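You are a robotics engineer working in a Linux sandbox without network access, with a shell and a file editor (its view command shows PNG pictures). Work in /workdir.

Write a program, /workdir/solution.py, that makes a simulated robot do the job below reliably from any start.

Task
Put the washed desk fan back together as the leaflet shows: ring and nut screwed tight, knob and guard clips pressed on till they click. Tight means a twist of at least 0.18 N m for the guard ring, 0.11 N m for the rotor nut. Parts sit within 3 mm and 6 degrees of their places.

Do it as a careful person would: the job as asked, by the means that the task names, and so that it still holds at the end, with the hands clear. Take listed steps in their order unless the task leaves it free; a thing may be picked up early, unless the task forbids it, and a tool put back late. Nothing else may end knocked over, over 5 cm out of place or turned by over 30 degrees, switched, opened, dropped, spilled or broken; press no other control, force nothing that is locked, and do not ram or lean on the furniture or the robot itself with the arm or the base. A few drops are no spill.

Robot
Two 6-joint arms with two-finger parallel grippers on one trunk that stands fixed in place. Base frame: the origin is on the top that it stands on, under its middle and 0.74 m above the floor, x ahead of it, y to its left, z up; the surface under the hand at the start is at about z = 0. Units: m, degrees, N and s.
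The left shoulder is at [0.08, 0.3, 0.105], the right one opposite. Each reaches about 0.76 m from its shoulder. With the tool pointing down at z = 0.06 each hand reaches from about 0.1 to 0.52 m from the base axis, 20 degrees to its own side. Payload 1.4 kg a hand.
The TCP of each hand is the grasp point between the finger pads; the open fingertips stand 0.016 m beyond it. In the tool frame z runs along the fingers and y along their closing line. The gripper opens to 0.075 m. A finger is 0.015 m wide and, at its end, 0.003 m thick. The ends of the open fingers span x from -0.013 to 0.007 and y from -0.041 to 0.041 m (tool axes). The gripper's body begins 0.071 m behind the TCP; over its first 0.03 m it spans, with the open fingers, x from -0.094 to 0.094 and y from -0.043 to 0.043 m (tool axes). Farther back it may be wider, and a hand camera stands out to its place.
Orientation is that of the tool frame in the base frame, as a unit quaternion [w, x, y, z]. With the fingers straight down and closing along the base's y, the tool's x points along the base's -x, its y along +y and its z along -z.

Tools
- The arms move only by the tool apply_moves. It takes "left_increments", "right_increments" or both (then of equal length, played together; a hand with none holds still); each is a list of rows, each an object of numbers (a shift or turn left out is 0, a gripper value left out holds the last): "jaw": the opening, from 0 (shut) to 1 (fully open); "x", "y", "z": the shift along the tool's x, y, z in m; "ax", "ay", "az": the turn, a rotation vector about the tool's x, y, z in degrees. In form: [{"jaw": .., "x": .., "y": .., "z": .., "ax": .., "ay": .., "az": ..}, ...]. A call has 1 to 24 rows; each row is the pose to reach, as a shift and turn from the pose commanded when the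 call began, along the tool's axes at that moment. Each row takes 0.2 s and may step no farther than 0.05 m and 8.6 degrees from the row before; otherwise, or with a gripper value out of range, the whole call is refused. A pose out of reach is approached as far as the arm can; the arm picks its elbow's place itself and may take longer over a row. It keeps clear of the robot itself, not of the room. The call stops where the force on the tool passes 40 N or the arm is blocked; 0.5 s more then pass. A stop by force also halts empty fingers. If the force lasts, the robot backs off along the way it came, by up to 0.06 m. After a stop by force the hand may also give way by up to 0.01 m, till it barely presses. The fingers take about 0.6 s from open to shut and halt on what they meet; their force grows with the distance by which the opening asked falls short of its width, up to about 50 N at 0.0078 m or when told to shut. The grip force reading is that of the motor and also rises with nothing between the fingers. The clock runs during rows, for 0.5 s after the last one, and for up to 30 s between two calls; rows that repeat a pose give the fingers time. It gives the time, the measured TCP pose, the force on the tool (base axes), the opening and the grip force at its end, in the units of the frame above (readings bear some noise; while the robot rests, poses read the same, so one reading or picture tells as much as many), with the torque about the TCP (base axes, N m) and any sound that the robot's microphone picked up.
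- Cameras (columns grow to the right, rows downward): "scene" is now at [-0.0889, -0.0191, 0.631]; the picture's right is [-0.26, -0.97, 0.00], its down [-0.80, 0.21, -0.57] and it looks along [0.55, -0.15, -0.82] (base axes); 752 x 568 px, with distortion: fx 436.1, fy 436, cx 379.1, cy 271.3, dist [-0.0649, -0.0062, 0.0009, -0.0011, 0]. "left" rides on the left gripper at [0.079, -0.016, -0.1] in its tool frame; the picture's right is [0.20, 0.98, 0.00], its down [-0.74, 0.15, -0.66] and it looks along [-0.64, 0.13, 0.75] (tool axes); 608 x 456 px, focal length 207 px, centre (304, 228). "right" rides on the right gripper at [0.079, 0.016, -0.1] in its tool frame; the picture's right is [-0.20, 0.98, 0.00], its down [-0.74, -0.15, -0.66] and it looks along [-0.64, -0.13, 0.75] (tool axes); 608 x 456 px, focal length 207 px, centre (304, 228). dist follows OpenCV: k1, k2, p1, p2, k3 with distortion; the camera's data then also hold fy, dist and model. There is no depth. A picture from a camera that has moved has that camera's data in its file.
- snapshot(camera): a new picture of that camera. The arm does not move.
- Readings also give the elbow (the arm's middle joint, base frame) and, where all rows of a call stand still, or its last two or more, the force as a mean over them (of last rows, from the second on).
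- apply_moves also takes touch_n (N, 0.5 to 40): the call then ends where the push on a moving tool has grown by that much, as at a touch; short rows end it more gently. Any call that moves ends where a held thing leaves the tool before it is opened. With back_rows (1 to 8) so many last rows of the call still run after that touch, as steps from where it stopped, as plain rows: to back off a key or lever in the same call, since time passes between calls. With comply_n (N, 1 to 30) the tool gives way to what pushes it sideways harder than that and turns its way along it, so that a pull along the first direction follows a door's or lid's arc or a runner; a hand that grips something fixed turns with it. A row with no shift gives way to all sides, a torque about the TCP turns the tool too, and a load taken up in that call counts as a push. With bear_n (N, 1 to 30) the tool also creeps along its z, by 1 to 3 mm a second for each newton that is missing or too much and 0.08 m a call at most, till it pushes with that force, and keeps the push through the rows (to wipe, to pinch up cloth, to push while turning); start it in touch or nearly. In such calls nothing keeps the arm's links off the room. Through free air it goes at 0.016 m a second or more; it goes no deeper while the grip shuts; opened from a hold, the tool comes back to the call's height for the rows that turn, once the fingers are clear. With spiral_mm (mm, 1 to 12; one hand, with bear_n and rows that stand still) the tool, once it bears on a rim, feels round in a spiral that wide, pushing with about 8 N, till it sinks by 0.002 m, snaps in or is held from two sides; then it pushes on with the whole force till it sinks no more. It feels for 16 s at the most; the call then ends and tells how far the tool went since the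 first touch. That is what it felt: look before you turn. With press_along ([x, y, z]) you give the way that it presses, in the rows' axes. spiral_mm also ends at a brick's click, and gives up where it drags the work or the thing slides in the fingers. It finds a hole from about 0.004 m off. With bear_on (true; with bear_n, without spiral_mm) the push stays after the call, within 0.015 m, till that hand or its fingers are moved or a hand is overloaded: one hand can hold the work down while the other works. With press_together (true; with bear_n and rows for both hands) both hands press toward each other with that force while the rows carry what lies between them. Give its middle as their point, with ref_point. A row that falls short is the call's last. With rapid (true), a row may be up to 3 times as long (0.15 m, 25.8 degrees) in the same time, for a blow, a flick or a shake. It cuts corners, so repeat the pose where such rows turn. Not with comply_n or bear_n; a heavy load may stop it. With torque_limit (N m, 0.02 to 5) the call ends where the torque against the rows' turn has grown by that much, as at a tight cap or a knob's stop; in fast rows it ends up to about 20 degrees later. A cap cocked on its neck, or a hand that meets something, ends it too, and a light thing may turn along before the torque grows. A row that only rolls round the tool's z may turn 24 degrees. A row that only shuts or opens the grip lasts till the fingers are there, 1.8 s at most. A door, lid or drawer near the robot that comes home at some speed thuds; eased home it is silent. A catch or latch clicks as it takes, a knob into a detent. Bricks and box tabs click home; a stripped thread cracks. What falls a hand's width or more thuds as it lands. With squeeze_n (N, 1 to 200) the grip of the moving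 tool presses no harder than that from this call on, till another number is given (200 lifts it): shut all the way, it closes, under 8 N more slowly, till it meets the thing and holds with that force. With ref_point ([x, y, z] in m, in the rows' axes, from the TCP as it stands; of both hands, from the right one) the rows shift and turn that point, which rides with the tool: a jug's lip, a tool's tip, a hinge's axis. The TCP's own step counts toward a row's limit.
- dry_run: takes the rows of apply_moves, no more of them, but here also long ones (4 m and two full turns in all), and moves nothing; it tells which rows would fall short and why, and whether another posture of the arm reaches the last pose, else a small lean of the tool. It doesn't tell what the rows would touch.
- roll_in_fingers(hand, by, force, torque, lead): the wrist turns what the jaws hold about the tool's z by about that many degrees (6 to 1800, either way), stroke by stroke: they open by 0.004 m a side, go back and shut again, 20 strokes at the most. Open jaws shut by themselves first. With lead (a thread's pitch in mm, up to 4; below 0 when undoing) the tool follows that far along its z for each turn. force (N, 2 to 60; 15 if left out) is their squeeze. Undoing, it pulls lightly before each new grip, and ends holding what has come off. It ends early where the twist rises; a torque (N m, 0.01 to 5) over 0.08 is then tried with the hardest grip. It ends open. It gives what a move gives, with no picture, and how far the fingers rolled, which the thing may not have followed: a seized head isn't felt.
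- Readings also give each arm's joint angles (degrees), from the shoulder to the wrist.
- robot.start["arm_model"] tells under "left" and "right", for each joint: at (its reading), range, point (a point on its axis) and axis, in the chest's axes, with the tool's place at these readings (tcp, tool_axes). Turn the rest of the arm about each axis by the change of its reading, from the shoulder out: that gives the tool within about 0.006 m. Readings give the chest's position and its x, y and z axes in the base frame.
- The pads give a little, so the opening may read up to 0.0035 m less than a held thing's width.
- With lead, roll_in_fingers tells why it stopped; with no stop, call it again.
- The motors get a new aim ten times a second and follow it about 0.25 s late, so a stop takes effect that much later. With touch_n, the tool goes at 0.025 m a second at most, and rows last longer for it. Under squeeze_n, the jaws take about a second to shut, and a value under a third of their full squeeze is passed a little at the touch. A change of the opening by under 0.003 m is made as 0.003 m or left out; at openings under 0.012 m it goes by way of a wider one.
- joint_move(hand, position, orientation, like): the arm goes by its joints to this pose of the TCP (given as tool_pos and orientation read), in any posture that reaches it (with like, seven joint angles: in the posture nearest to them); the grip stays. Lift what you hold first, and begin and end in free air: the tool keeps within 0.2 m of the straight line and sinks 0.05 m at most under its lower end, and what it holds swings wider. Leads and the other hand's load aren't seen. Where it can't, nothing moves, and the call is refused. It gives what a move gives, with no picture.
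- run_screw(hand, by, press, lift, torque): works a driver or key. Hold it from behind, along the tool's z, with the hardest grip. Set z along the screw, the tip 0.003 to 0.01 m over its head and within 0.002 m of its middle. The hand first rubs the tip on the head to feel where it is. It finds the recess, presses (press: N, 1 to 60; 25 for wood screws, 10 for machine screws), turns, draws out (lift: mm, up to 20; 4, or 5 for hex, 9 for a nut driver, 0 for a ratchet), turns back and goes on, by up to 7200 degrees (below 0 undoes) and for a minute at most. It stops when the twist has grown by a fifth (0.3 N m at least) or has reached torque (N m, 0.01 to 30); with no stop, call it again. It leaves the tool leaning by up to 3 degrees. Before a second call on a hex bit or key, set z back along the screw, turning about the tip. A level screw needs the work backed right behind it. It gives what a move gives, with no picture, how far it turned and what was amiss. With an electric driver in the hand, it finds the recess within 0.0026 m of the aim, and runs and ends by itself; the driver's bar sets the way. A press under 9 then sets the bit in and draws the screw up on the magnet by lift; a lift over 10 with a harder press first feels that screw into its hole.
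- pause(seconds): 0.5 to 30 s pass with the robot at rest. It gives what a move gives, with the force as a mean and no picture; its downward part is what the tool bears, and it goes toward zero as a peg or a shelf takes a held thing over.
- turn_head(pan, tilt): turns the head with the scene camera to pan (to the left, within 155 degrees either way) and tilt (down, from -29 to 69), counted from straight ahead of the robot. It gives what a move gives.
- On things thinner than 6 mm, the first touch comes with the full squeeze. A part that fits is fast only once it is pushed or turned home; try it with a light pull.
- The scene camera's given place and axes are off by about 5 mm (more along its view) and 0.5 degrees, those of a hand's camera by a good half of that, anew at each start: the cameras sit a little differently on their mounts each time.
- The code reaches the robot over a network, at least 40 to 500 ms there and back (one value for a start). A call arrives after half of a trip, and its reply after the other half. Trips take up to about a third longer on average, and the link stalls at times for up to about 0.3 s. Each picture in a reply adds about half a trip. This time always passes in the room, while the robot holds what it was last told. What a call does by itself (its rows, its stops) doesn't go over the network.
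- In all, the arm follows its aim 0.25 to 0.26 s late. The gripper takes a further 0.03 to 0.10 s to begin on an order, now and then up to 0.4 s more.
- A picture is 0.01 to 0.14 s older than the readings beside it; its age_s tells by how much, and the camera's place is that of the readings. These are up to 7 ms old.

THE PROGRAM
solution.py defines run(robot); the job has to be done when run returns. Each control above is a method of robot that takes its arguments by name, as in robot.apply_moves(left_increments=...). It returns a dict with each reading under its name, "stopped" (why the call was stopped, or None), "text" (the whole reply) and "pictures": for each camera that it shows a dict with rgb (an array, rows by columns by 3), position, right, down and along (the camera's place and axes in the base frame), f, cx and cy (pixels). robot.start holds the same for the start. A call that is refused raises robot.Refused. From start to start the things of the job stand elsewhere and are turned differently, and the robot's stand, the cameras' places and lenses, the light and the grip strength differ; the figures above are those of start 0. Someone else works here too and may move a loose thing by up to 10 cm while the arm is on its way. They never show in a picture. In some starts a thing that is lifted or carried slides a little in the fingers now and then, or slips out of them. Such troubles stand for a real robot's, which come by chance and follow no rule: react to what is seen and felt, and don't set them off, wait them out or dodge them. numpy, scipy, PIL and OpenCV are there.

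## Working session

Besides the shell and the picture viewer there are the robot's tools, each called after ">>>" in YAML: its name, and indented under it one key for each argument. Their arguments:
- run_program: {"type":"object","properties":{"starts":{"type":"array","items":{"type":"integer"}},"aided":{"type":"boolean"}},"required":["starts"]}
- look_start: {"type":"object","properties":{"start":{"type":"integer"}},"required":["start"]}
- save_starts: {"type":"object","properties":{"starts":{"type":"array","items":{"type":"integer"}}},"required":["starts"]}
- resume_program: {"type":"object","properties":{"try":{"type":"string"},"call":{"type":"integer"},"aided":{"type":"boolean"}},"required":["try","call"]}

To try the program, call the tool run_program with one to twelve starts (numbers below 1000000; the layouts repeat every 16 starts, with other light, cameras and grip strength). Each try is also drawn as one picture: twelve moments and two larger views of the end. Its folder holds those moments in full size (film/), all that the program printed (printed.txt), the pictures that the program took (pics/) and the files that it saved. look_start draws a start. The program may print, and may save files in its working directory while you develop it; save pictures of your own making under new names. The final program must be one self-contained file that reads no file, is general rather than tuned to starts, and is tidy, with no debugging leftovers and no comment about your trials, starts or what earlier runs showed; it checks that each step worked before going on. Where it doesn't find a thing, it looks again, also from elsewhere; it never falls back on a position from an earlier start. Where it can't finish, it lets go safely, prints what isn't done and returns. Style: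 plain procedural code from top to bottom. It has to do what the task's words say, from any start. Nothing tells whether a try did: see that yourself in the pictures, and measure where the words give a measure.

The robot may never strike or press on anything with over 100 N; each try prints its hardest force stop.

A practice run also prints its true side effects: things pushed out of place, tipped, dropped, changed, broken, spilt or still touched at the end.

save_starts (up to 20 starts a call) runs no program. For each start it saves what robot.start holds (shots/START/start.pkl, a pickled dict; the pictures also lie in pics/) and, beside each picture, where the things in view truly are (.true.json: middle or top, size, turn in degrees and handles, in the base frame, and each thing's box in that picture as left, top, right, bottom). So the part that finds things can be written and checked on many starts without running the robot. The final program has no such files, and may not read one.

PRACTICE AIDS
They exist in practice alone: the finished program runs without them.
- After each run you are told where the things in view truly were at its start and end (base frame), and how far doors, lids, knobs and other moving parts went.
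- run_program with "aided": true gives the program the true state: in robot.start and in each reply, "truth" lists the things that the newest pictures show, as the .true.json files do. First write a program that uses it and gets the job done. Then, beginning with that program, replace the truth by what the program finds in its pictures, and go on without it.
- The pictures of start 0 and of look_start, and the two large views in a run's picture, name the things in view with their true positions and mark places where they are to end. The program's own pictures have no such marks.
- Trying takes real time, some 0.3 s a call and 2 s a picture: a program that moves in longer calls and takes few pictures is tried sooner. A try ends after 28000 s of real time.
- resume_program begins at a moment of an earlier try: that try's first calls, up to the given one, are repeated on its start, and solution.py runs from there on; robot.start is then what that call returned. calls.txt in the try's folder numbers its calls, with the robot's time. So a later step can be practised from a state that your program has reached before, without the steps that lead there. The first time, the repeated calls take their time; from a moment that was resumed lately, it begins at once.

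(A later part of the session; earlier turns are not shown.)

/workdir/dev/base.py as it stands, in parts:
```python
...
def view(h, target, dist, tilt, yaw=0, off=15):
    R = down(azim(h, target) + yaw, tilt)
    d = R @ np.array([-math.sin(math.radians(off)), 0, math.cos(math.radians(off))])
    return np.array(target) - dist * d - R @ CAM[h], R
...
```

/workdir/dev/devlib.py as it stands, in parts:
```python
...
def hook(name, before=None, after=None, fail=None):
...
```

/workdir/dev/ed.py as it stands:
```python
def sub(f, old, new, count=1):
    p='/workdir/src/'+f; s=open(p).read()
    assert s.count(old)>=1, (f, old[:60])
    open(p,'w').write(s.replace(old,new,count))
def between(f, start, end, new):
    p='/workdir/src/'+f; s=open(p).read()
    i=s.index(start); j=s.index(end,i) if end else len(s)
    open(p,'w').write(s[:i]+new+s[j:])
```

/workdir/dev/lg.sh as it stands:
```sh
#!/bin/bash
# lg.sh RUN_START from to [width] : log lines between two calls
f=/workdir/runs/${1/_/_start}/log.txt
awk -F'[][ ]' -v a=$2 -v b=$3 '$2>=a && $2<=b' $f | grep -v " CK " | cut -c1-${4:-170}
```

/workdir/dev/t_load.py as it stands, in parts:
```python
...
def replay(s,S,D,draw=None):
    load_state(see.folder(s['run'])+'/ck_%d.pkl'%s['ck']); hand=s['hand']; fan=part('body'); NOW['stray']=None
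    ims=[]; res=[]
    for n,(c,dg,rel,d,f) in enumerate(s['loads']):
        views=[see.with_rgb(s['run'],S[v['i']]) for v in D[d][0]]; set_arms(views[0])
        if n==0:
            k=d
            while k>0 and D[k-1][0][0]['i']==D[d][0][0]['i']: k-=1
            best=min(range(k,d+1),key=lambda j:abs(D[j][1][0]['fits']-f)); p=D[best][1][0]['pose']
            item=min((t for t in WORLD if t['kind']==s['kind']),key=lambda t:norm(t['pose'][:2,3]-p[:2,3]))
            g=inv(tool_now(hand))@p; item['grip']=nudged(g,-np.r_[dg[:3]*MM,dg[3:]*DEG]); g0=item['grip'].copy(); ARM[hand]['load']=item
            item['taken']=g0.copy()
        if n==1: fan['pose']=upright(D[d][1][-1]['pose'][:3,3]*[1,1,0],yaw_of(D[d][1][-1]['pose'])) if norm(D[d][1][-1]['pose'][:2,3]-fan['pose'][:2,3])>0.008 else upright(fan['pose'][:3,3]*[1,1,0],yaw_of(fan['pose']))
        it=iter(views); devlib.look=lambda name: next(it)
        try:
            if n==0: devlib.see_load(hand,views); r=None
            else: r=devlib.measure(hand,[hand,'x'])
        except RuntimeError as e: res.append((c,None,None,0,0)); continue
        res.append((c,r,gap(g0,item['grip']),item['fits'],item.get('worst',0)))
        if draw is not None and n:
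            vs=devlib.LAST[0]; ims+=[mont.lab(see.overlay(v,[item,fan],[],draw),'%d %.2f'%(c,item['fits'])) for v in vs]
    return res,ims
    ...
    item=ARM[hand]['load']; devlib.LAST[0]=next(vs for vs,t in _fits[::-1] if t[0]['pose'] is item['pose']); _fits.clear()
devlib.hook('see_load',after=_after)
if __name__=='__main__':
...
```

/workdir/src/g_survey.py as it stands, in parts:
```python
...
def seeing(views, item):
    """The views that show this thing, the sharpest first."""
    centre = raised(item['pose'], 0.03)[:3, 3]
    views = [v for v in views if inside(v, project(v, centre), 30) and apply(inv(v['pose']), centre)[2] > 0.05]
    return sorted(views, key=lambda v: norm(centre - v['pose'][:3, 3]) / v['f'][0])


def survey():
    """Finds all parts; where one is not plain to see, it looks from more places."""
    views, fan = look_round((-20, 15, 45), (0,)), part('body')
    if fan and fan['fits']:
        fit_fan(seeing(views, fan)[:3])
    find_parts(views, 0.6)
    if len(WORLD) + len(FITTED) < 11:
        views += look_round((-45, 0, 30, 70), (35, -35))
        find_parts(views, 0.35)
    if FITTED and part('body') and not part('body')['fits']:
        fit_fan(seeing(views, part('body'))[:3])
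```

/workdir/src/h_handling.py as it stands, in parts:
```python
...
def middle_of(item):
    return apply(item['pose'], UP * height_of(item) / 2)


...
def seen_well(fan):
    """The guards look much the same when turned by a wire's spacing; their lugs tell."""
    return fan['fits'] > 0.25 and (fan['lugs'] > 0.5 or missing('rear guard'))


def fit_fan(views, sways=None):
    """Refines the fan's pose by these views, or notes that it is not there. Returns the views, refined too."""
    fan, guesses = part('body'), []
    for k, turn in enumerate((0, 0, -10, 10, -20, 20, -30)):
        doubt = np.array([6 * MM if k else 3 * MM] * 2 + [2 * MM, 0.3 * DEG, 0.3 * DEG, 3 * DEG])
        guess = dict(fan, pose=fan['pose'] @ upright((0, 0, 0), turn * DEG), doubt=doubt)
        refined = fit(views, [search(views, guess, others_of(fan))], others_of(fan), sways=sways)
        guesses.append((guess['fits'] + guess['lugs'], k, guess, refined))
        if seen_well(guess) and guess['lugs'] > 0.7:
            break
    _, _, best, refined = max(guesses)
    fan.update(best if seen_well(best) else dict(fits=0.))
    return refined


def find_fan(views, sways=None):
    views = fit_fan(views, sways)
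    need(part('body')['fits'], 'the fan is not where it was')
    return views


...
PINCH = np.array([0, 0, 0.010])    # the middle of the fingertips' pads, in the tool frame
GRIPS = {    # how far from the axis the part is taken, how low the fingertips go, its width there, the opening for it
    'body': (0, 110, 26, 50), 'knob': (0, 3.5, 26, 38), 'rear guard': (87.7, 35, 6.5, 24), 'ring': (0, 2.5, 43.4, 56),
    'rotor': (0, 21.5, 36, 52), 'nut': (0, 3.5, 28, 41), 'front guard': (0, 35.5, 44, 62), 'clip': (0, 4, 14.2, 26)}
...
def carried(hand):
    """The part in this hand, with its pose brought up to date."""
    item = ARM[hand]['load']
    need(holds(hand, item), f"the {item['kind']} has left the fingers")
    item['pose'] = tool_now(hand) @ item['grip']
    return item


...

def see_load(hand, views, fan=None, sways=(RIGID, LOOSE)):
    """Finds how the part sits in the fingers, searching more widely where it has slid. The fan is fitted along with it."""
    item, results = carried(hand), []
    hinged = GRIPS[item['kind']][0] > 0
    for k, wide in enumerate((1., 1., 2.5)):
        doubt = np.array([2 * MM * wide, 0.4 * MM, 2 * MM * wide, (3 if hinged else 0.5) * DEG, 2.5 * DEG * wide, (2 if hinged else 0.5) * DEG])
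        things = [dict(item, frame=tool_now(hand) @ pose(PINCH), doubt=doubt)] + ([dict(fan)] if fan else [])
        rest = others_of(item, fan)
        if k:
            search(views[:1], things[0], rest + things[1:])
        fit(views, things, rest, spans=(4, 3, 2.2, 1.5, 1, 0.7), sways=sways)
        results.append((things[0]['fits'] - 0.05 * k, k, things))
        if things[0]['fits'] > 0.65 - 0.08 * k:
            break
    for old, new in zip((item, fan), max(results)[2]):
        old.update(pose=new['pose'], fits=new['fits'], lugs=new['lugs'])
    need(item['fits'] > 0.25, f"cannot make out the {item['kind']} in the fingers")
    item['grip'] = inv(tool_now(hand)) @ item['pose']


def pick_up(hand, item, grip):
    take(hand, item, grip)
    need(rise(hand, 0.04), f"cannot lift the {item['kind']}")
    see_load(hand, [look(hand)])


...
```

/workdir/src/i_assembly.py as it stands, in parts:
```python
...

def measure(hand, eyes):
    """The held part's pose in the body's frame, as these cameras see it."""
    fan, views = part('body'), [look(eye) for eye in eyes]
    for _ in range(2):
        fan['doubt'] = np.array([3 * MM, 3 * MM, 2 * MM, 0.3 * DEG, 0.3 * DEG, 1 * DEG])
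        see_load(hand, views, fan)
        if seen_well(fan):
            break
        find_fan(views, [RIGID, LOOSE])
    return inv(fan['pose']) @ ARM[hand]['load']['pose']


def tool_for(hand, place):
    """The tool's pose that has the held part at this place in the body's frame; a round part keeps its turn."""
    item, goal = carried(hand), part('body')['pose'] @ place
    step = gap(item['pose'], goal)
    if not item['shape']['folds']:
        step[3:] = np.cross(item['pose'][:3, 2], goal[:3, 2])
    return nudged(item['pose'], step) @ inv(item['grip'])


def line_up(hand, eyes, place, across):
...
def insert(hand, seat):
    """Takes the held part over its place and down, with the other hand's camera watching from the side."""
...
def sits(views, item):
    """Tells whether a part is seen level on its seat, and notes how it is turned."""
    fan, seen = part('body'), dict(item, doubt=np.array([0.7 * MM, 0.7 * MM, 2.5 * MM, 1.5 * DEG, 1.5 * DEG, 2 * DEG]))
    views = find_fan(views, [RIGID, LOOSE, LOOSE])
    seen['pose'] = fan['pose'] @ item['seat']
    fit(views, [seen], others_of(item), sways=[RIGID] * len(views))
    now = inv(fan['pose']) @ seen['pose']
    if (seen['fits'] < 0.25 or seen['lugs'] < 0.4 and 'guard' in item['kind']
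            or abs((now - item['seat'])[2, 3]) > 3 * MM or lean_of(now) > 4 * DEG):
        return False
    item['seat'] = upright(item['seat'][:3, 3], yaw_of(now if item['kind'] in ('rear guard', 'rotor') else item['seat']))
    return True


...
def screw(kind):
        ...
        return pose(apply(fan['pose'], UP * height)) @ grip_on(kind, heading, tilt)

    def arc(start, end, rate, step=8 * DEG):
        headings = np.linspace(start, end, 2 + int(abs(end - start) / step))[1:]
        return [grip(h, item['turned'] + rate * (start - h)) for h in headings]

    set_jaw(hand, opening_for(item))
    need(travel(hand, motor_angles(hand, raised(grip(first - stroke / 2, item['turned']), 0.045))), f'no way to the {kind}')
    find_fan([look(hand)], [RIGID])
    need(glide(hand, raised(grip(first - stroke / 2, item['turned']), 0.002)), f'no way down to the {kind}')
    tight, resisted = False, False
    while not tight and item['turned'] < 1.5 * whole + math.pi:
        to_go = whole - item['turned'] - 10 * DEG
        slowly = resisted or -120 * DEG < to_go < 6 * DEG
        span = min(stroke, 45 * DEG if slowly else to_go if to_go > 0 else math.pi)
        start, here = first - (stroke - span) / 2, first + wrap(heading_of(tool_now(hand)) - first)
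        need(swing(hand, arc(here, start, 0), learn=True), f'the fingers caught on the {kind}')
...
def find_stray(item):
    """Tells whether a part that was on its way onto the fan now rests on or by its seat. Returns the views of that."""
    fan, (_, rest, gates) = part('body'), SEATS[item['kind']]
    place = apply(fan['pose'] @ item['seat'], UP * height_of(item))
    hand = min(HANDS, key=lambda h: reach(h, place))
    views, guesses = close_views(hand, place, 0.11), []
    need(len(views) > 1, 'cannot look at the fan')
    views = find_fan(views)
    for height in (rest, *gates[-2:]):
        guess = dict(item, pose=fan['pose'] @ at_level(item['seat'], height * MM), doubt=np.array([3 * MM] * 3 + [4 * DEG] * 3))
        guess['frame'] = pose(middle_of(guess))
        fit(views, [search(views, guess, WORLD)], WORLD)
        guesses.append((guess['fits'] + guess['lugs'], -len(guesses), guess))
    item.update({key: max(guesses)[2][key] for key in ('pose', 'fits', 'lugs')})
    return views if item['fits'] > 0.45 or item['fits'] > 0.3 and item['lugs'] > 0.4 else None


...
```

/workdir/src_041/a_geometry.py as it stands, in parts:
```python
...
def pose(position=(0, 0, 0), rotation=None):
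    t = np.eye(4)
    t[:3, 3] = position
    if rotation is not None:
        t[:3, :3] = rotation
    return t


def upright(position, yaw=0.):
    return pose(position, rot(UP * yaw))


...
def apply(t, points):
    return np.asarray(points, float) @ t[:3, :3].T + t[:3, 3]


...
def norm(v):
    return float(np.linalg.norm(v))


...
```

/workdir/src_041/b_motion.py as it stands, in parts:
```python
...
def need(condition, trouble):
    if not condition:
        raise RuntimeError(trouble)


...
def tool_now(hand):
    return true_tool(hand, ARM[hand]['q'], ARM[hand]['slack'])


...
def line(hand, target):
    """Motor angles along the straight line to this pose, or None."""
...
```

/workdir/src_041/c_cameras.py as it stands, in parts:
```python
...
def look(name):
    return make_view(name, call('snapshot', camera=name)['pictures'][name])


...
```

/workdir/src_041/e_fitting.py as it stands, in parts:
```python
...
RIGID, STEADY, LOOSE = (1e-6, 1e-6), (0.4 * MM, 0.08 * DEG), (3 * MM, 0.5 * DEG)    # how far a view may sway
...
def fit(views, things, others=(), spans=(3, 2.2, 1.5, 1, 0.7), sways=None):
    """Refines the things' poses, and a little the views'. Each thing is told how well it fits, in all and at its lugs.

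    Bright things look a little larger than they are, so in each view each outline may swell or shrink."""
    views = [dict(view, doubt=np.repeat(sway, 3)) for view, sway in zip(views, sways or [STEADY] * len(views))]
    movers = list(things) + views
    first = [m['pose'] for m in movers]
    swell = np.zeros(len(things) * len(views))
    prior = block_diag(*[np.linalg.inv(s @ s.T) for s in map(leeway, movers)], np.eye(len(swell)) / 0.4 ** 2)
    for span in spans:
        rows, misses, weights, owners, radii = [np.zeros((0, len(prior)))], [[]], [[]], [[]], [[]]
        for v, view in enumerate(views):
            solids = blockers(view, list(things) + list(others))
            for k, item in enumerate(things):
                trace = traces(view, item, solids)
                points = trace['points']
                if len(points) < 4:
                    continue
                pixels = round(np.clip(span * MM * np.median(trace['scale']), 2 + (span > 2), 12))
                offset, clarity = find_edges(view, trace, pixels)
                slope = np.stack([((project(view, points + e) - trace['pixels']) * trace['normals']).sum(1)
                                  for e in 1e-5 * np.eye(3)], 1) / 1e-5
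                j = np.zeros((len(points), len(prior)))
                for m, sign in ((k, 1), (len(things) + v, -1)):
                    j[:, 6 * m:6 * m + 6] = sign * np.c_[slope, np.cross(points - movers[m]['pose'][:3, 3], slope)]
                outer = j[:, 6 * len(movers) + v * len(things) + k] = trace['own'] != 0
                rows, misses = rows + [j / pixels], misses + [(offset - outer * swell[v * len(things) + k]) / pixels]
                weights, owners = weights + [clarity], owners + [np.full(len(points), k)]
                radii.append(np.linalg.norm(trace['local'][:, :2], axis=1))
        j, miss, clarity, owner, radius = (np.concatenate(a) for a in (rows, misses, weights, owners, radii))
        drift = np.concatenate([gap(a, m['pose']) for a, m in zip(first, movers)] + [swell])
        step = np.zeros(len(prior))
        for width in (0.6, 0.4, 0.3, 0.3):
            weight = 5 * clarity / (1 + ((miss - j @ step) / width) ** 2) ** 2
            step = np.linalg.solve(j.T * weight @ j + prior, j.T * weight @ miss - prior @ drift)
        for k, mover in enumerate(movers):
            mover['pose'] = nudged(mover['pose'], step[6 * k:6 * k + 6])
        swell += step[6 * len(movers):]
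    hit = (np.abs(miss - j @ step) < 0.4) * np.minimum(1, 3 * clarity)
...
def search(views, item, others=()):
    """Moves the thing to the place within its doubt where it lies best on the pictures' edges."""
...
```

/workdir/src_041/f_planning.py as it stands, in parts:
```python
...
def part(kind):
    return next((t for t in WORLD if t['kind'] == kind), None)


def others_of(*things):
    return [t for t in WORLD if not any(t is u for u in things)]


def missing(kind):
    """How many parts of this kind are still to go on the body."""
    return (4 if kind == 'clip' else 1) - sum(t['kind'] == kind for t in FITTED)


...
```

```bash
cd /workdir; python - <<'EOF'
import sys; sys.path.insert(0,'dev')
from ed import *
sub('e_fitting.py', "rows, misses, weights, owners, radii = [np.zeros((0, len(prior)))], [[]], [[]], [[]], [[]]", "rows, misses, weights, notes = [np.zeros((0, len(prior)))], [[]], [[]], [np.zeros((0, 3))]")
sub('e_fitting.py', '''                weights, owners = weights + [clarity], owners + [np.full(len(points), k)]
                radii.append(np.linalg.norm(trace['local'][:, :2], axis=1))
        j, miss, clarity, owner, radius = (np.concatenate(a) for a in (rows, misses, weights, owners, radii))
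''', '''                weights.append(clarity)
                notes.append(np.c_[np.tile([k, v], (len(points), 1)), np.linalg.norm(trace['local'][:, :2], axis=1)])
        j, miss, clarity, note = (np.concatenate(a) for a in (rows, misses, weights, notes))
''')
sub('e_fitting.py', '''    for k, item in enumerate(things):
        item['fits'] = hit[owner == k].sum() / max(20, (owner == k).sum())
        item['lugs'] = hit[(owner == k) & (radius > 0.094)].sum() / max(20, ((owner == k) & (radius > 0.094)).sum())
''', '''    share = lambda chosen: hit[chosen].sum() / max(20, chosen.sum())
    owner, seer, radius = note.T
    for k, item in enumerate(things):
        item.update(fits=share(owner == k), lugs=share((owner == k) & (radius > 0.094)),
                    last=share((owner == k) & (seer == len(views) - 1)))
''')
sub('e_fitting.py', "Each thing is told how well it fits, in all and at its lugs.", "Each thing is told how well it fits: in all, at its lugs\n    and in the last view.")
between('h_handling.py', 'def see_load(', 'def pick_up(', '''def see_load(hand, view):
    """Finds how the part sits in the fingers, searching more widely where it has slid. The hand's own camera can
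    hardly tell how far off the part is, so that stays as it was."""
    item, guesses = carried(hand), []
    for k, wide in enumerate((1., 1., 2.5)):
        guess = held(hand, 0.3 * MM, 2 * MM * wide, 2.5 * DEG * wide)
        if k:
            search([view], guess, others_of(item))
        fit([view], [guess], others_of(item), spans=(4, 3, 2.2, 1.5, 1, 0.7), sways=[RIGID])
        guesses.append((guess['fits'] - 0.05 * k, k, guess))
        if guess['fits'] > 0.65 - 0.08 * k:
            break
    note_grip(hand, max(guesses)[2])


''')
sub('h_handling.py', 'def see_load(', '''def held(hand, far, across, turn):
    """A copy of the held part, with its doubt along and across its camera's line of sight, and about the closing line."""
    item, tool = ARM[hand]['load'], tool_now(hand)
    sight = PINCH - ARM[hand]['camera'][:3, 3] if GRIPS[item['kind']][0] else apply(inv(tool), middle_of(item)) - ARM[hand]['camera'][:3, 3]
    wobble = (2.5 if GRIPS[item['kind']][0] else 0.5) * DEG
    return dict(item, frame=tool @ pose(PINCH, rot([0, math.atan2(sight[0], sight[2]), 0])),
                doubt=np.array([across, 0.4 * MM, far, wobble, turn, wobble]))


def note_grip(hand, seen):
    item = ARM[hand]['load']
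    item.update(fits=seen['fits'], last=seen['last'])
    need(item['fits'] > 0.25, f"cannot make out the {item['kind']} in the fingers")
    item.update(pose=seen['pose'], grip=inv(tool_now(hand)) @ seen['pose'])


def see_load(''')
sub('h_handling.py', "see_load(hand, [look(hand)])", "see_load(hand, look(hand))")
between('i_assembly.py', 'def measure(', 'def tool_for(', '''def measure(hand, eyes):
    """The held part's pose in the body's frame. The second camera tells how far the part is from the first one."""
    fan, (own, side) = part('body'), [look(eye) for eye in eyes]
    see_load(hand, own)
    item, guesses = ARM[hand]['load'], []
    own, side = find_fan([own, side], [RIGID, LOOSE])
    fan['doubt'] = np.array([MM, MM, MM, 0.2 * DEG, 0.2 * DEG, 0.4 * DEG])
    for offset in (0, 2.5, -2.5, 5, -5):
        guess, beside = held(hand, 1 * MM, 0.7 * MM, 1.5 * DEG), dict(fan)
        guess['pose'] = pose(offset * MM * guess['frame'][:3, 2]) @ guess['pose']
        fit([own, side], [guess, beside], others_of(item, fan), spans=(2.2, 1.5, 1, 0.7), sways=[RIGID, STEADY])
        guesses.append((guess['fits'] + guess['last'] - 0.03 * abs(offset), -len(guesses), guess, beside))
        if guess['last'] > 0.7:
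            break
    _, _, guess, beside = max(guesses)
    note_grip(hand, guess)
    fan['pose'] = beside['pose']
    return inv(fan['pose']) @ item['pose']


''')
between('h_handling.py', 'def fit_fan(', 'def find_fan(', '''def shifted_onto(view, item):
    """The view, shifted so that the thing lies on its edges."""
    seen = search([view], dict(item, doubt=np.array([4 * MM] * 3 + [0.1 * DEG] * 3)), others_of(item))
    return dict(view, pose=item['pose'] @ inv(seen['pose']) @ view['pose'])


def fit_fan(views, sways):
    """Refines the fan's pose by these views, or notes that it is not there. Returns the views, refined too."""
    fan, guesses = part('body'), []
    firm = [view for view, sway in zip(views, sways) if sway != LOOSE]
    for k, turn in enumerate((0, 0, -10, 10, -20, 20, -30)):
        doubt = np.array([6 * MM if k else 2 * MM] * 2 + [2 * MM, 0.3 * DEG, 0.3 * DEG, (3 if k else 1) * DEG])
        guess = dict(fan, pose=fan['pose'] @ upright((0, 0, 0), turn * DEG), doubt=doubt)
        fit(firm, [search(firm, guess, others_of(fan))], others_of(fan), spans=(3, 1.5), sways=[RIGID] * len(firm))
        fan['pose'], last = guess['pose'], fan['pose']
        moved = [shifted_onto(view, fan) if sway == LOOSE else view for view, sway in zip(views, sways)]
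        fan['pose'] = last
        refined = fit(moved, [guess], others_of(fan), spans=(2.2, 1.5, 1, 0.7), sways=sways)
        guesses.append((guess['fits'] + guess['lugs'] * (not missing('rear guard')) - 0.03 * k, k, guess, refined))
        if seen_well(guess) and (guess['lugs'] > 0.6 or missing('rear guard')):
            break
    _, _, best, refined = max(guesses)
    fan.update(best if seen_well(best) else dict(fits=0.))
    return refined


''')
sub('h_handling.py', '''        fan['pose'], last = guess['pose'], fan['pose']
        moved = [shifted_onto(view, fan) if sway == LOOSE else view for view, sway in zip(views, sways)]
        fan['pose'] = last
''', '''        moved = [shifted_onto(view, guess, others_of(fan)) if sway == LOOSE else view for view, sway in zip(views, sways)]
''')
sub('h_handling.py', "def shifted_onto(view, item):", "def shifted_onto(view, item, others):")
sub('h_handling.py', "[0.1 * DEG] * 3)), others_of(item))", "[0.1 * DEG] * 3)), others)")
sub('h_handling.py', "def find_fan(views, sways=None):", "def find_fan(views, sways=(RIGID, LOOSE, LOOSE)):")
sub('g_survey.py', "fit_fan(seeing(views, fan)[:3])", "fit_fan(seeing(views, fan)[:3], [STEADY] * 3)")
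sub('g_survey.py', "fit_fan(seeing(views, part('body'))[:3])", "fit_fan(seeing(views, part('body'))[:3], [STEADY] * 3)")
sub('i_assembly.py', "find_fan([own, side], [RIGID, LOOSE])", "find_fan([own, side])")
sub('i_assembly.py', "views = find_fan(views, [RIGID, LOOSE, LOOSE])", "views = find_fan(views)")
sub('i_assembly.py', "find_fan([look(hand)], [RIGID])", "find_fan([look(hand)])")
sub('i_assembly.py', "    views = find_fan(views)\n    for height", "    views = find_fan(views, [STEADY] * 3)\n    for height")
s=open('dev/t_load.py').read()
s=s.replace("devlib.see_load(hand,views)","devlib.see_load(hand,views[0])").replace("item.get('worst',0)","item.get('last',0)").replace("devlib.hook('see_load',after=_after)","devlib.hook('note_grip',after=_after)")
open('dev/t_load.py','w').write(s)
EOF
time python dev/t_load.py nut,ring 036_147 042_151 042_152 042_153 042_155
```

```text
036_147  197 ring  first  0.1  0.1  0.4 | 2nd  0.3 -0.3  0.8 | last  0.3  0.0  1.1 | sd 0.1 | f 0.75 w 0.73 | end   4.3  -4.7 122.2 | 0.4s
036_147  345 nut   first -0.1  0.1 -0.5 | 2nd -1.1 -0.5 -5.3 | last -0.1  0.8 -1.3 | sd 0.2 | f 0.51 w 0.48 | end  -0.3   0.7 163.7 | 0.7s
042_151  214 ring  first -0.3 -0.1  0.0 | 2nd -0.3 -0.1  0.3 | last -0.2  0.7 -1.6 | sd 0.4 | f 0.77 w 0.66 | end  -0.2   0.1 114.4 | 0.5s
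042_151  477 nut   first  0.4  0.2  1.0 | 2nd  0.6  0.7  3.0 | last  0.7  1.0  4.1 | sd 0.1 | f 0.82 w 0.86 | end   3.7  -2.4 167.6 | 0.4s
042_152  186 ring  first -0.5 -0.2 -0.0 | 2nd  0.3 -1.2  1.1 | last -0.1 -0.3  1.0 | sd 0.4 | f 0.73 w 0.68 | end   0.9  -1.0 116.7 | 0.6s
042_152  338 nut   first  0.9  0.2  3.1 | 2nd  0.3  0.6  3.3 | last  0.4  1.1  3.5 | sd 0.2 | f 0.76 w 0.65 | end  -0.6   0.5 165.7 | 0.5s
042_152  425 nut   first  1.5  0.3  4.6 | 2nd  2.0  0.8  7.5 | last  1.7  0.9  7.4 | sd 0.3 | f 0.54 w 0.45 | end   3.2   6.5 171.1 | 0.9s
042_153  247 ring  first  0.3 -0.0  0.8 | 2nd  1.0 -1.2  1.1 | last  1.6 -1.8 -0.5 | sd 0.3 | f 0.72 w 0.71 | end   0.8  -1.0 115.1 | 0.4s
042_153  380 nut   first  1.7  0.1  9.8 | 2nd  0.8  0.2  8.4 | last  1.0  0.6  7.2 | sd 0.2 | f 0.65 w 0.66 | end   3.5  -3.9 167.5 | 0.5s
042_155  191 ring  first  0.1 -0.1  0.6 | 2nd  0.7 -1.0  1.0 | last  0.5 -0.8  0.4 | sd 0.1 | f 0.87 w 0.66 | end  -0.1   0.1 114.7 | 0.4s
042_155  334 nut   first  0.2 -0.1  1.7 | 2nd  0.8 -1.0  2.1 | last  1.6 -1.7  3.2 | sd 0.2 | f 0.88 w 0.74 | end  -0.2  -0.1 166.1 | 0.4s
real	0m55.990s
user	1m40.981s
sys	0m0.750s
```

```bash
cd /workdir; DRAW=230 python dev/t_load.py nut 036_147 042_151 042_152:338 042_153 042_155 042_150
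```

```text
036_147  345 nut   first -0.1  0.1 -0.5 | 2nd -1.1 -0.5 -5.3 | last -0.1  0.8 -1.3 | sd 0.2 | f 0.51 w 0.48 | end  -0.3   0.7 163.7 | 0.8s
042_151  477 nut   first  0.4  0.2  1.0 | 2nd  0.6  0.7  3.0 | last  0.7  1.0  4.1 | sd 0.1 | f 0.82 w 0.86 | end   3.7  -2.4 167.6 | 0.4s
042_152  338 nut   first  0.9  0.2  3.1 | 2nd  0.3  0.6  3.3 | last  0.4  1.1  3.5 | sd 0.2 | f 0.76 w 0.65 | end  -0.6   0.5 165.7 | 0.5s
042_153  380 nut   first  1.7  0.1  9.8 | 2nd  0.8  0.2  8.4 | last  1.0  0.6  7.2 | sd 0.2 | f 0.65 w 0.66 | end   3.5  -3.9 167.5 | 0.6s
042_155  334 nut   first  0.2 -0.1  1.7 | 2nd  0.8 -1.0  2.1 | last  1.6 -1.7  3.2 | sd 0.2 | f 0.88 w 0.74 | end  -0.2  -0.1 166.1 | 0.5s
042_150  330 nut   first  0.7  0.1  1.9 | 2nd  2.0 -1.6  3.5 | last  2.5 -1.9  4.8 | sd 0.2 | f 0.70 w 0.69 | end   0.3   0.2 163.5 | 0.5s
```

View /workdir/v/a.png

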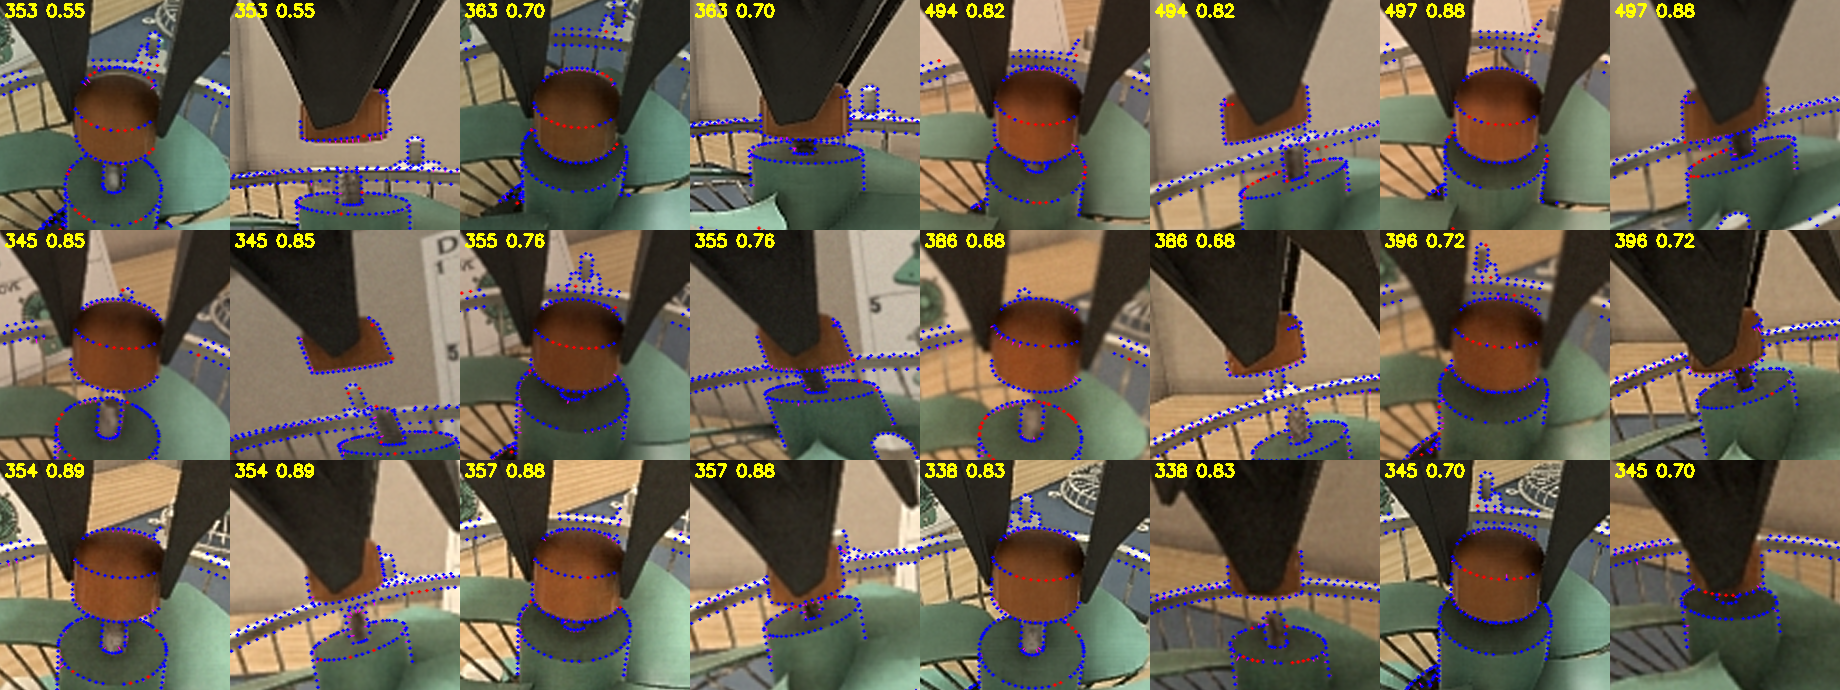

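```bash
cd /workdir; dev/lg.sh 042_151 317 464 140 | grep -v "line_up\|found"; dev/lg.sh 042_151 729 826 140 | grep -v "line_up\|found"
```

```text
[317 683] fan (264.2 147.3 0.8 | -0.2 0.3 -179.7) f0.73 l0.96 d85
[317 683] inspect True ring (0.1 -0.2 109.4 | 0.2 0.7 130.0) f0.81 l0.00   d86
[317 683] ===== mount rotor
[324 703] examine right rotor (303.9 -78.2 8.1 | 0.1 0.2 36.3) f0.83  d87
[324 703] choose right rotor merit 0.80 tilt 36 aside -16 15 pinch [ 0.   -0.   29.88]
[331 718] take right rotor f0.68 gap 32.2 grip err [0.52 0.   0.01] d88
[333 720]   load rotor f0.36 dgrip [-3.5  0.4 -2.3 -0.3  1.3  0.5] d91
[335 732] watch left True dist 233
[337 732] TROUBLE cannot make out the rotor in the fingers
[337 732]   load rotor f0.24 dgrip [0. 0. 0. 0. 0. 0.] rel (0.8 -0.4 182.1 | 1.2 0.3 -89.8) fan f0.40 l0.55 d94
[341 742] put_down right 7 (304.6 -76.3 7.7 | -0.1 0.2 36.3)
[347 756]   dip 4.0 True [-3.6, -1.6, 5.3]
[369 803] fan (265.4 148.7 0.3 | 0.0 0.1 -179.6) f0.79 l0.87 d95
[375 819] fan (265.5 148.8 1.2 | -0.0 0.3 -179.5) f0.84 l0.90 d96
[375 819] stray False rotor (2.1 5.6 131.5 | 11.8 8.8 -84.4) f0.20 l0.00 d98
[382 839] examine right rotor (304.9 -76.5 8.1 | 0.1 0.2 28.6) f0.84  d99
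[382 839] choose right rotor merit 0.80 tilt 36 aside -24 15 pinch [-0.   -0.   29.88]
[388 852] take right rotor f0.69 gap 32.2 grip err [-0.49 -0.    0.11] d100
[390 855]   load rotor f0.40 dgrip [-4.1  0.4 -1.5 -0.3  0.8  0.5] d103
[391 855]   >> apply_moves stopped in row 9 (right hand): the held thing left the tool; the commanded pose is now the measured one stopped i
[391 859] no travel right (265.2 140.2 219.4 | -35.4 5.8 79.6) INV
[391 859] TROUBLE no way over the place of the rotor
[411 898] fan (265.7 149.0 0.4 | 0.0 0.1 -179.6) f0.78 l0.87 d104
[417 915] fan (265.5 148.7 1.1 | -0.1 0.3 -179.4) f0.84 l0.88 d105
[417 915] stray False rotor (-2.3 1.1 164.2 | -8.1 -6.0 -91.7) f0.22 l0.00 d107
[424 935] examine right rotor (317.7 -62.4 8.9 | 2.8 -0.1 26.0) f0.86  d108
[424 935] choose right rotor merit 0.79 tilt 37 aside -27 15 pinch [-0.   -0.   29.88]
[430 949] take right rotor f0.69 gap 32.2 grip err [ 1.32 -0.   -0.44] d109
[432 952]   load rotor f0.32 dgrip [-1.5  1.1 -1.  -0.9  3.9  1. ] d112
[434 964] watch left True dist 226
[436 964]   load rotor f0.27 dgrip [-3.3 -0.4  1.7  1.5 -4.9  0.8] rel (-0.7 -2.0 181.9 | -4.0 1.4 -92.2) fan f0.65 l0.84 d115
[443 974]   load rotor f0.40 dgrip [ 0.7 -0.3  2.5  0.8  0.1  2.5] rel (-0.2 -0.1 167.9 | 0.3 -0.7 -91.9) fan f0.54 l0.74 d118
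[449 983]   load rotor f0.39 dgrip [-0.9  0.   1.8  0.1 -0.2  0.3] rel (1.2 -0.6 169.6 | 0.0 -0.4 -90.9) fan f0.55 l0.79 d121
[455 991]   load rotor f0.37 dgrip [ 0.1  0.  -0.1  0.5 -0.4  0.5] rel (1.0 2.2 174.7 | -0.4 0.7 -90.3) fan f0.54 l0.71 d124
[456 996]   dip 14.6 True [-2.5, -3.5, -3.2]
[458 996]   load rotor f0.46 dgrip [ 1.5 -0.4 -0.6  2.1  0.3  2.4] rel (-0.1 0.3 163.9 | 0.5 0.5 -93.2) fan f0.56 l0.76 d127
[464 1007] fan (266.7 150.9 1.8 | 0.3 -0.1 -179.2) f0.65 l0.77 d128
[464 1007] inspect True rotor (0.1 -1.1 124.6 | -0.5 -0.3 -91.3) f0.58 l0.00   d129
[464 1007] ===== mount nut
[729 1619] fan (267.3 150.8 1.6 | 0.4 0.0 -179.1) f0.54 l0.68 d179
[729 1619] inspect True front guard (0.1 0.2 152.8 | 0.5 -0.2 -89.7) f0.65 l0.60   d180
[729 1619] ===== mount clip
[737 1644]   rim at 4
[737 1644] examine right clip (242.1 -315.6 8.2 | -0.5 0.7 13.6) f0.95  d190
[737 1644] choose right clip merit 0.65 tilt 39 aside 50 -19 pinch [-0.07 -0.03 16.95]
[743 1662] take right clip f0.68 gap 12.6 grip err [ 0.13  0.01 -0.14] d191
[745 1664]   load clip f0.72 dgrip [-1.4  0.1 -0.3 -0.  -0.1  0. ] d192
[748 1672]   >> apply_moves None left hand out of reach, approached as far as the arm can: row 15 (row 15: joint 4 at its end (1 is at the s
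[749 1679] no travel left (135.9 203.8 264.5 | 43.9 41.0 -46.6)
[750 1683] watch left True dist 252
[752 1683]   load clip f0.69 dgrip [ 1.7 -0.1  0.4  0.   0.3 -0. ] rel (71.0 70.6 178.3 | 0.5 -0.3 -159.4) fan f0.54 l0.58 d193
[758 1691]   load clip f0.57 dgrip [1.  0.5 0.1 0.6 5.6 0.6] rel (73.4 72.9 171.3 | 5.4 -4.1 -160.5) fan f0.54 l0.60 d195
[764 1699]   load clip f0.58 dgrip [-0.9  0.   0.7 -0.  -1.9  0. ] rel (72.2 71.4 171.7 | -2.4 -0.1 -159.5) fan f0.54 l0.69 d198
[769 1706]   load clip f0.64 dgrip [ 5.1 -0.3 -5.2  0.3  7.3 -0.3] rel (75.9 78.8 171.3 | 4.4 -3.9 -158.7) fan f0.54 l0.69 d200
[775 1714]   load clip f0.59 dgrip [-0.2  0.1  0.3 -0.   0.3  0. ] rel (70.4 71.4 170.7 | -0.6 -1.1 -156.9) fan f0.50 l0.54 d203
[780 1725]   dip 13.0 True [-0.9, -3.0, 2.8]
[782 1725]   load clip f0.61 dgrip [ 0.1 -0.1 -0.2 -0.   0.9 -0. ] rel (74.3 74.2 167.2 | 1.4 -1.3 -155.6) fan f0.63 l0.75 d205
[785 1728]   load clip f0.75 dgrip [-12.1   0.5  -5.8  -1.1   5.1  -0.9] rel (73.7 71.6 183.8 | 4.8 -3.8 -153.9) fan f0.52 l0.72 d208
[792 1739]   load clip f0.30 dgrip [-0.6 -0.  -0.7  0.   0.4 -0. ] rel (71.7 72.5 180.6 | 0.1 0.3 -153.8) fan f0.48 l0.67 d211
[799 1750]   load clip f0.44 dgrip [ 1.3  0.4  5.1 -0.1 -6.1  0.6] rel (70.1 67.7 176.8 | -7.2 3.5 -155.0) fan f0.52 l0.57 d214
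[805 1758]   load clip f0.34 dgrip [-4.6  0.  -2.6 -1.1  3.7 -0.7] rel (68.5 67.3 181.0 | 0.8 -2.3 -154.5) fan f0.51 l0.69 d217
[812 1768] TROUBLE cannot make out the clip in the fingers
[812 1768]   load clip f0.18 dgrip [0. 0. 0. 0. 0. 0.] rel (70.5 70.0 182.5 | -2.3 0.1 -154.2) fan f0.51 l0.61 d220
[816 1779] put_down right 1 (242.2 -317.1 8.1 | -0.5 0.7 13.6)
[817 1779]   >> apply_moves None right hand out of reach, approached as far as the arm can: row 21 (row 21: the arm would meet the robot's b
[818 1786] no travel right (234.3 -325.8 50.0 | -33.3 36.7 42.4) INV
[818 1786] TROUBLE no way to put the clip down
[822 1791]   >> apply_moves None right hand out of reach, approached as far as the arm can: row 1 (row 1: the arm would meet the robot's bod
[823 1794] put_down right 1 (242.2 -317.1 8.1 | -0.5 0.7 13.6)
[824 1794]   >> apply_moves None right hand out of reach, approached as far as the arm can: row 1 (row 1: the arm would meet the robot's bod
[825 1796] no travel right (234.3 -325.8 50.0 | -33.3 36.7 42.4) INV
[825 1796] TROUBLE no way to put the clip down
```

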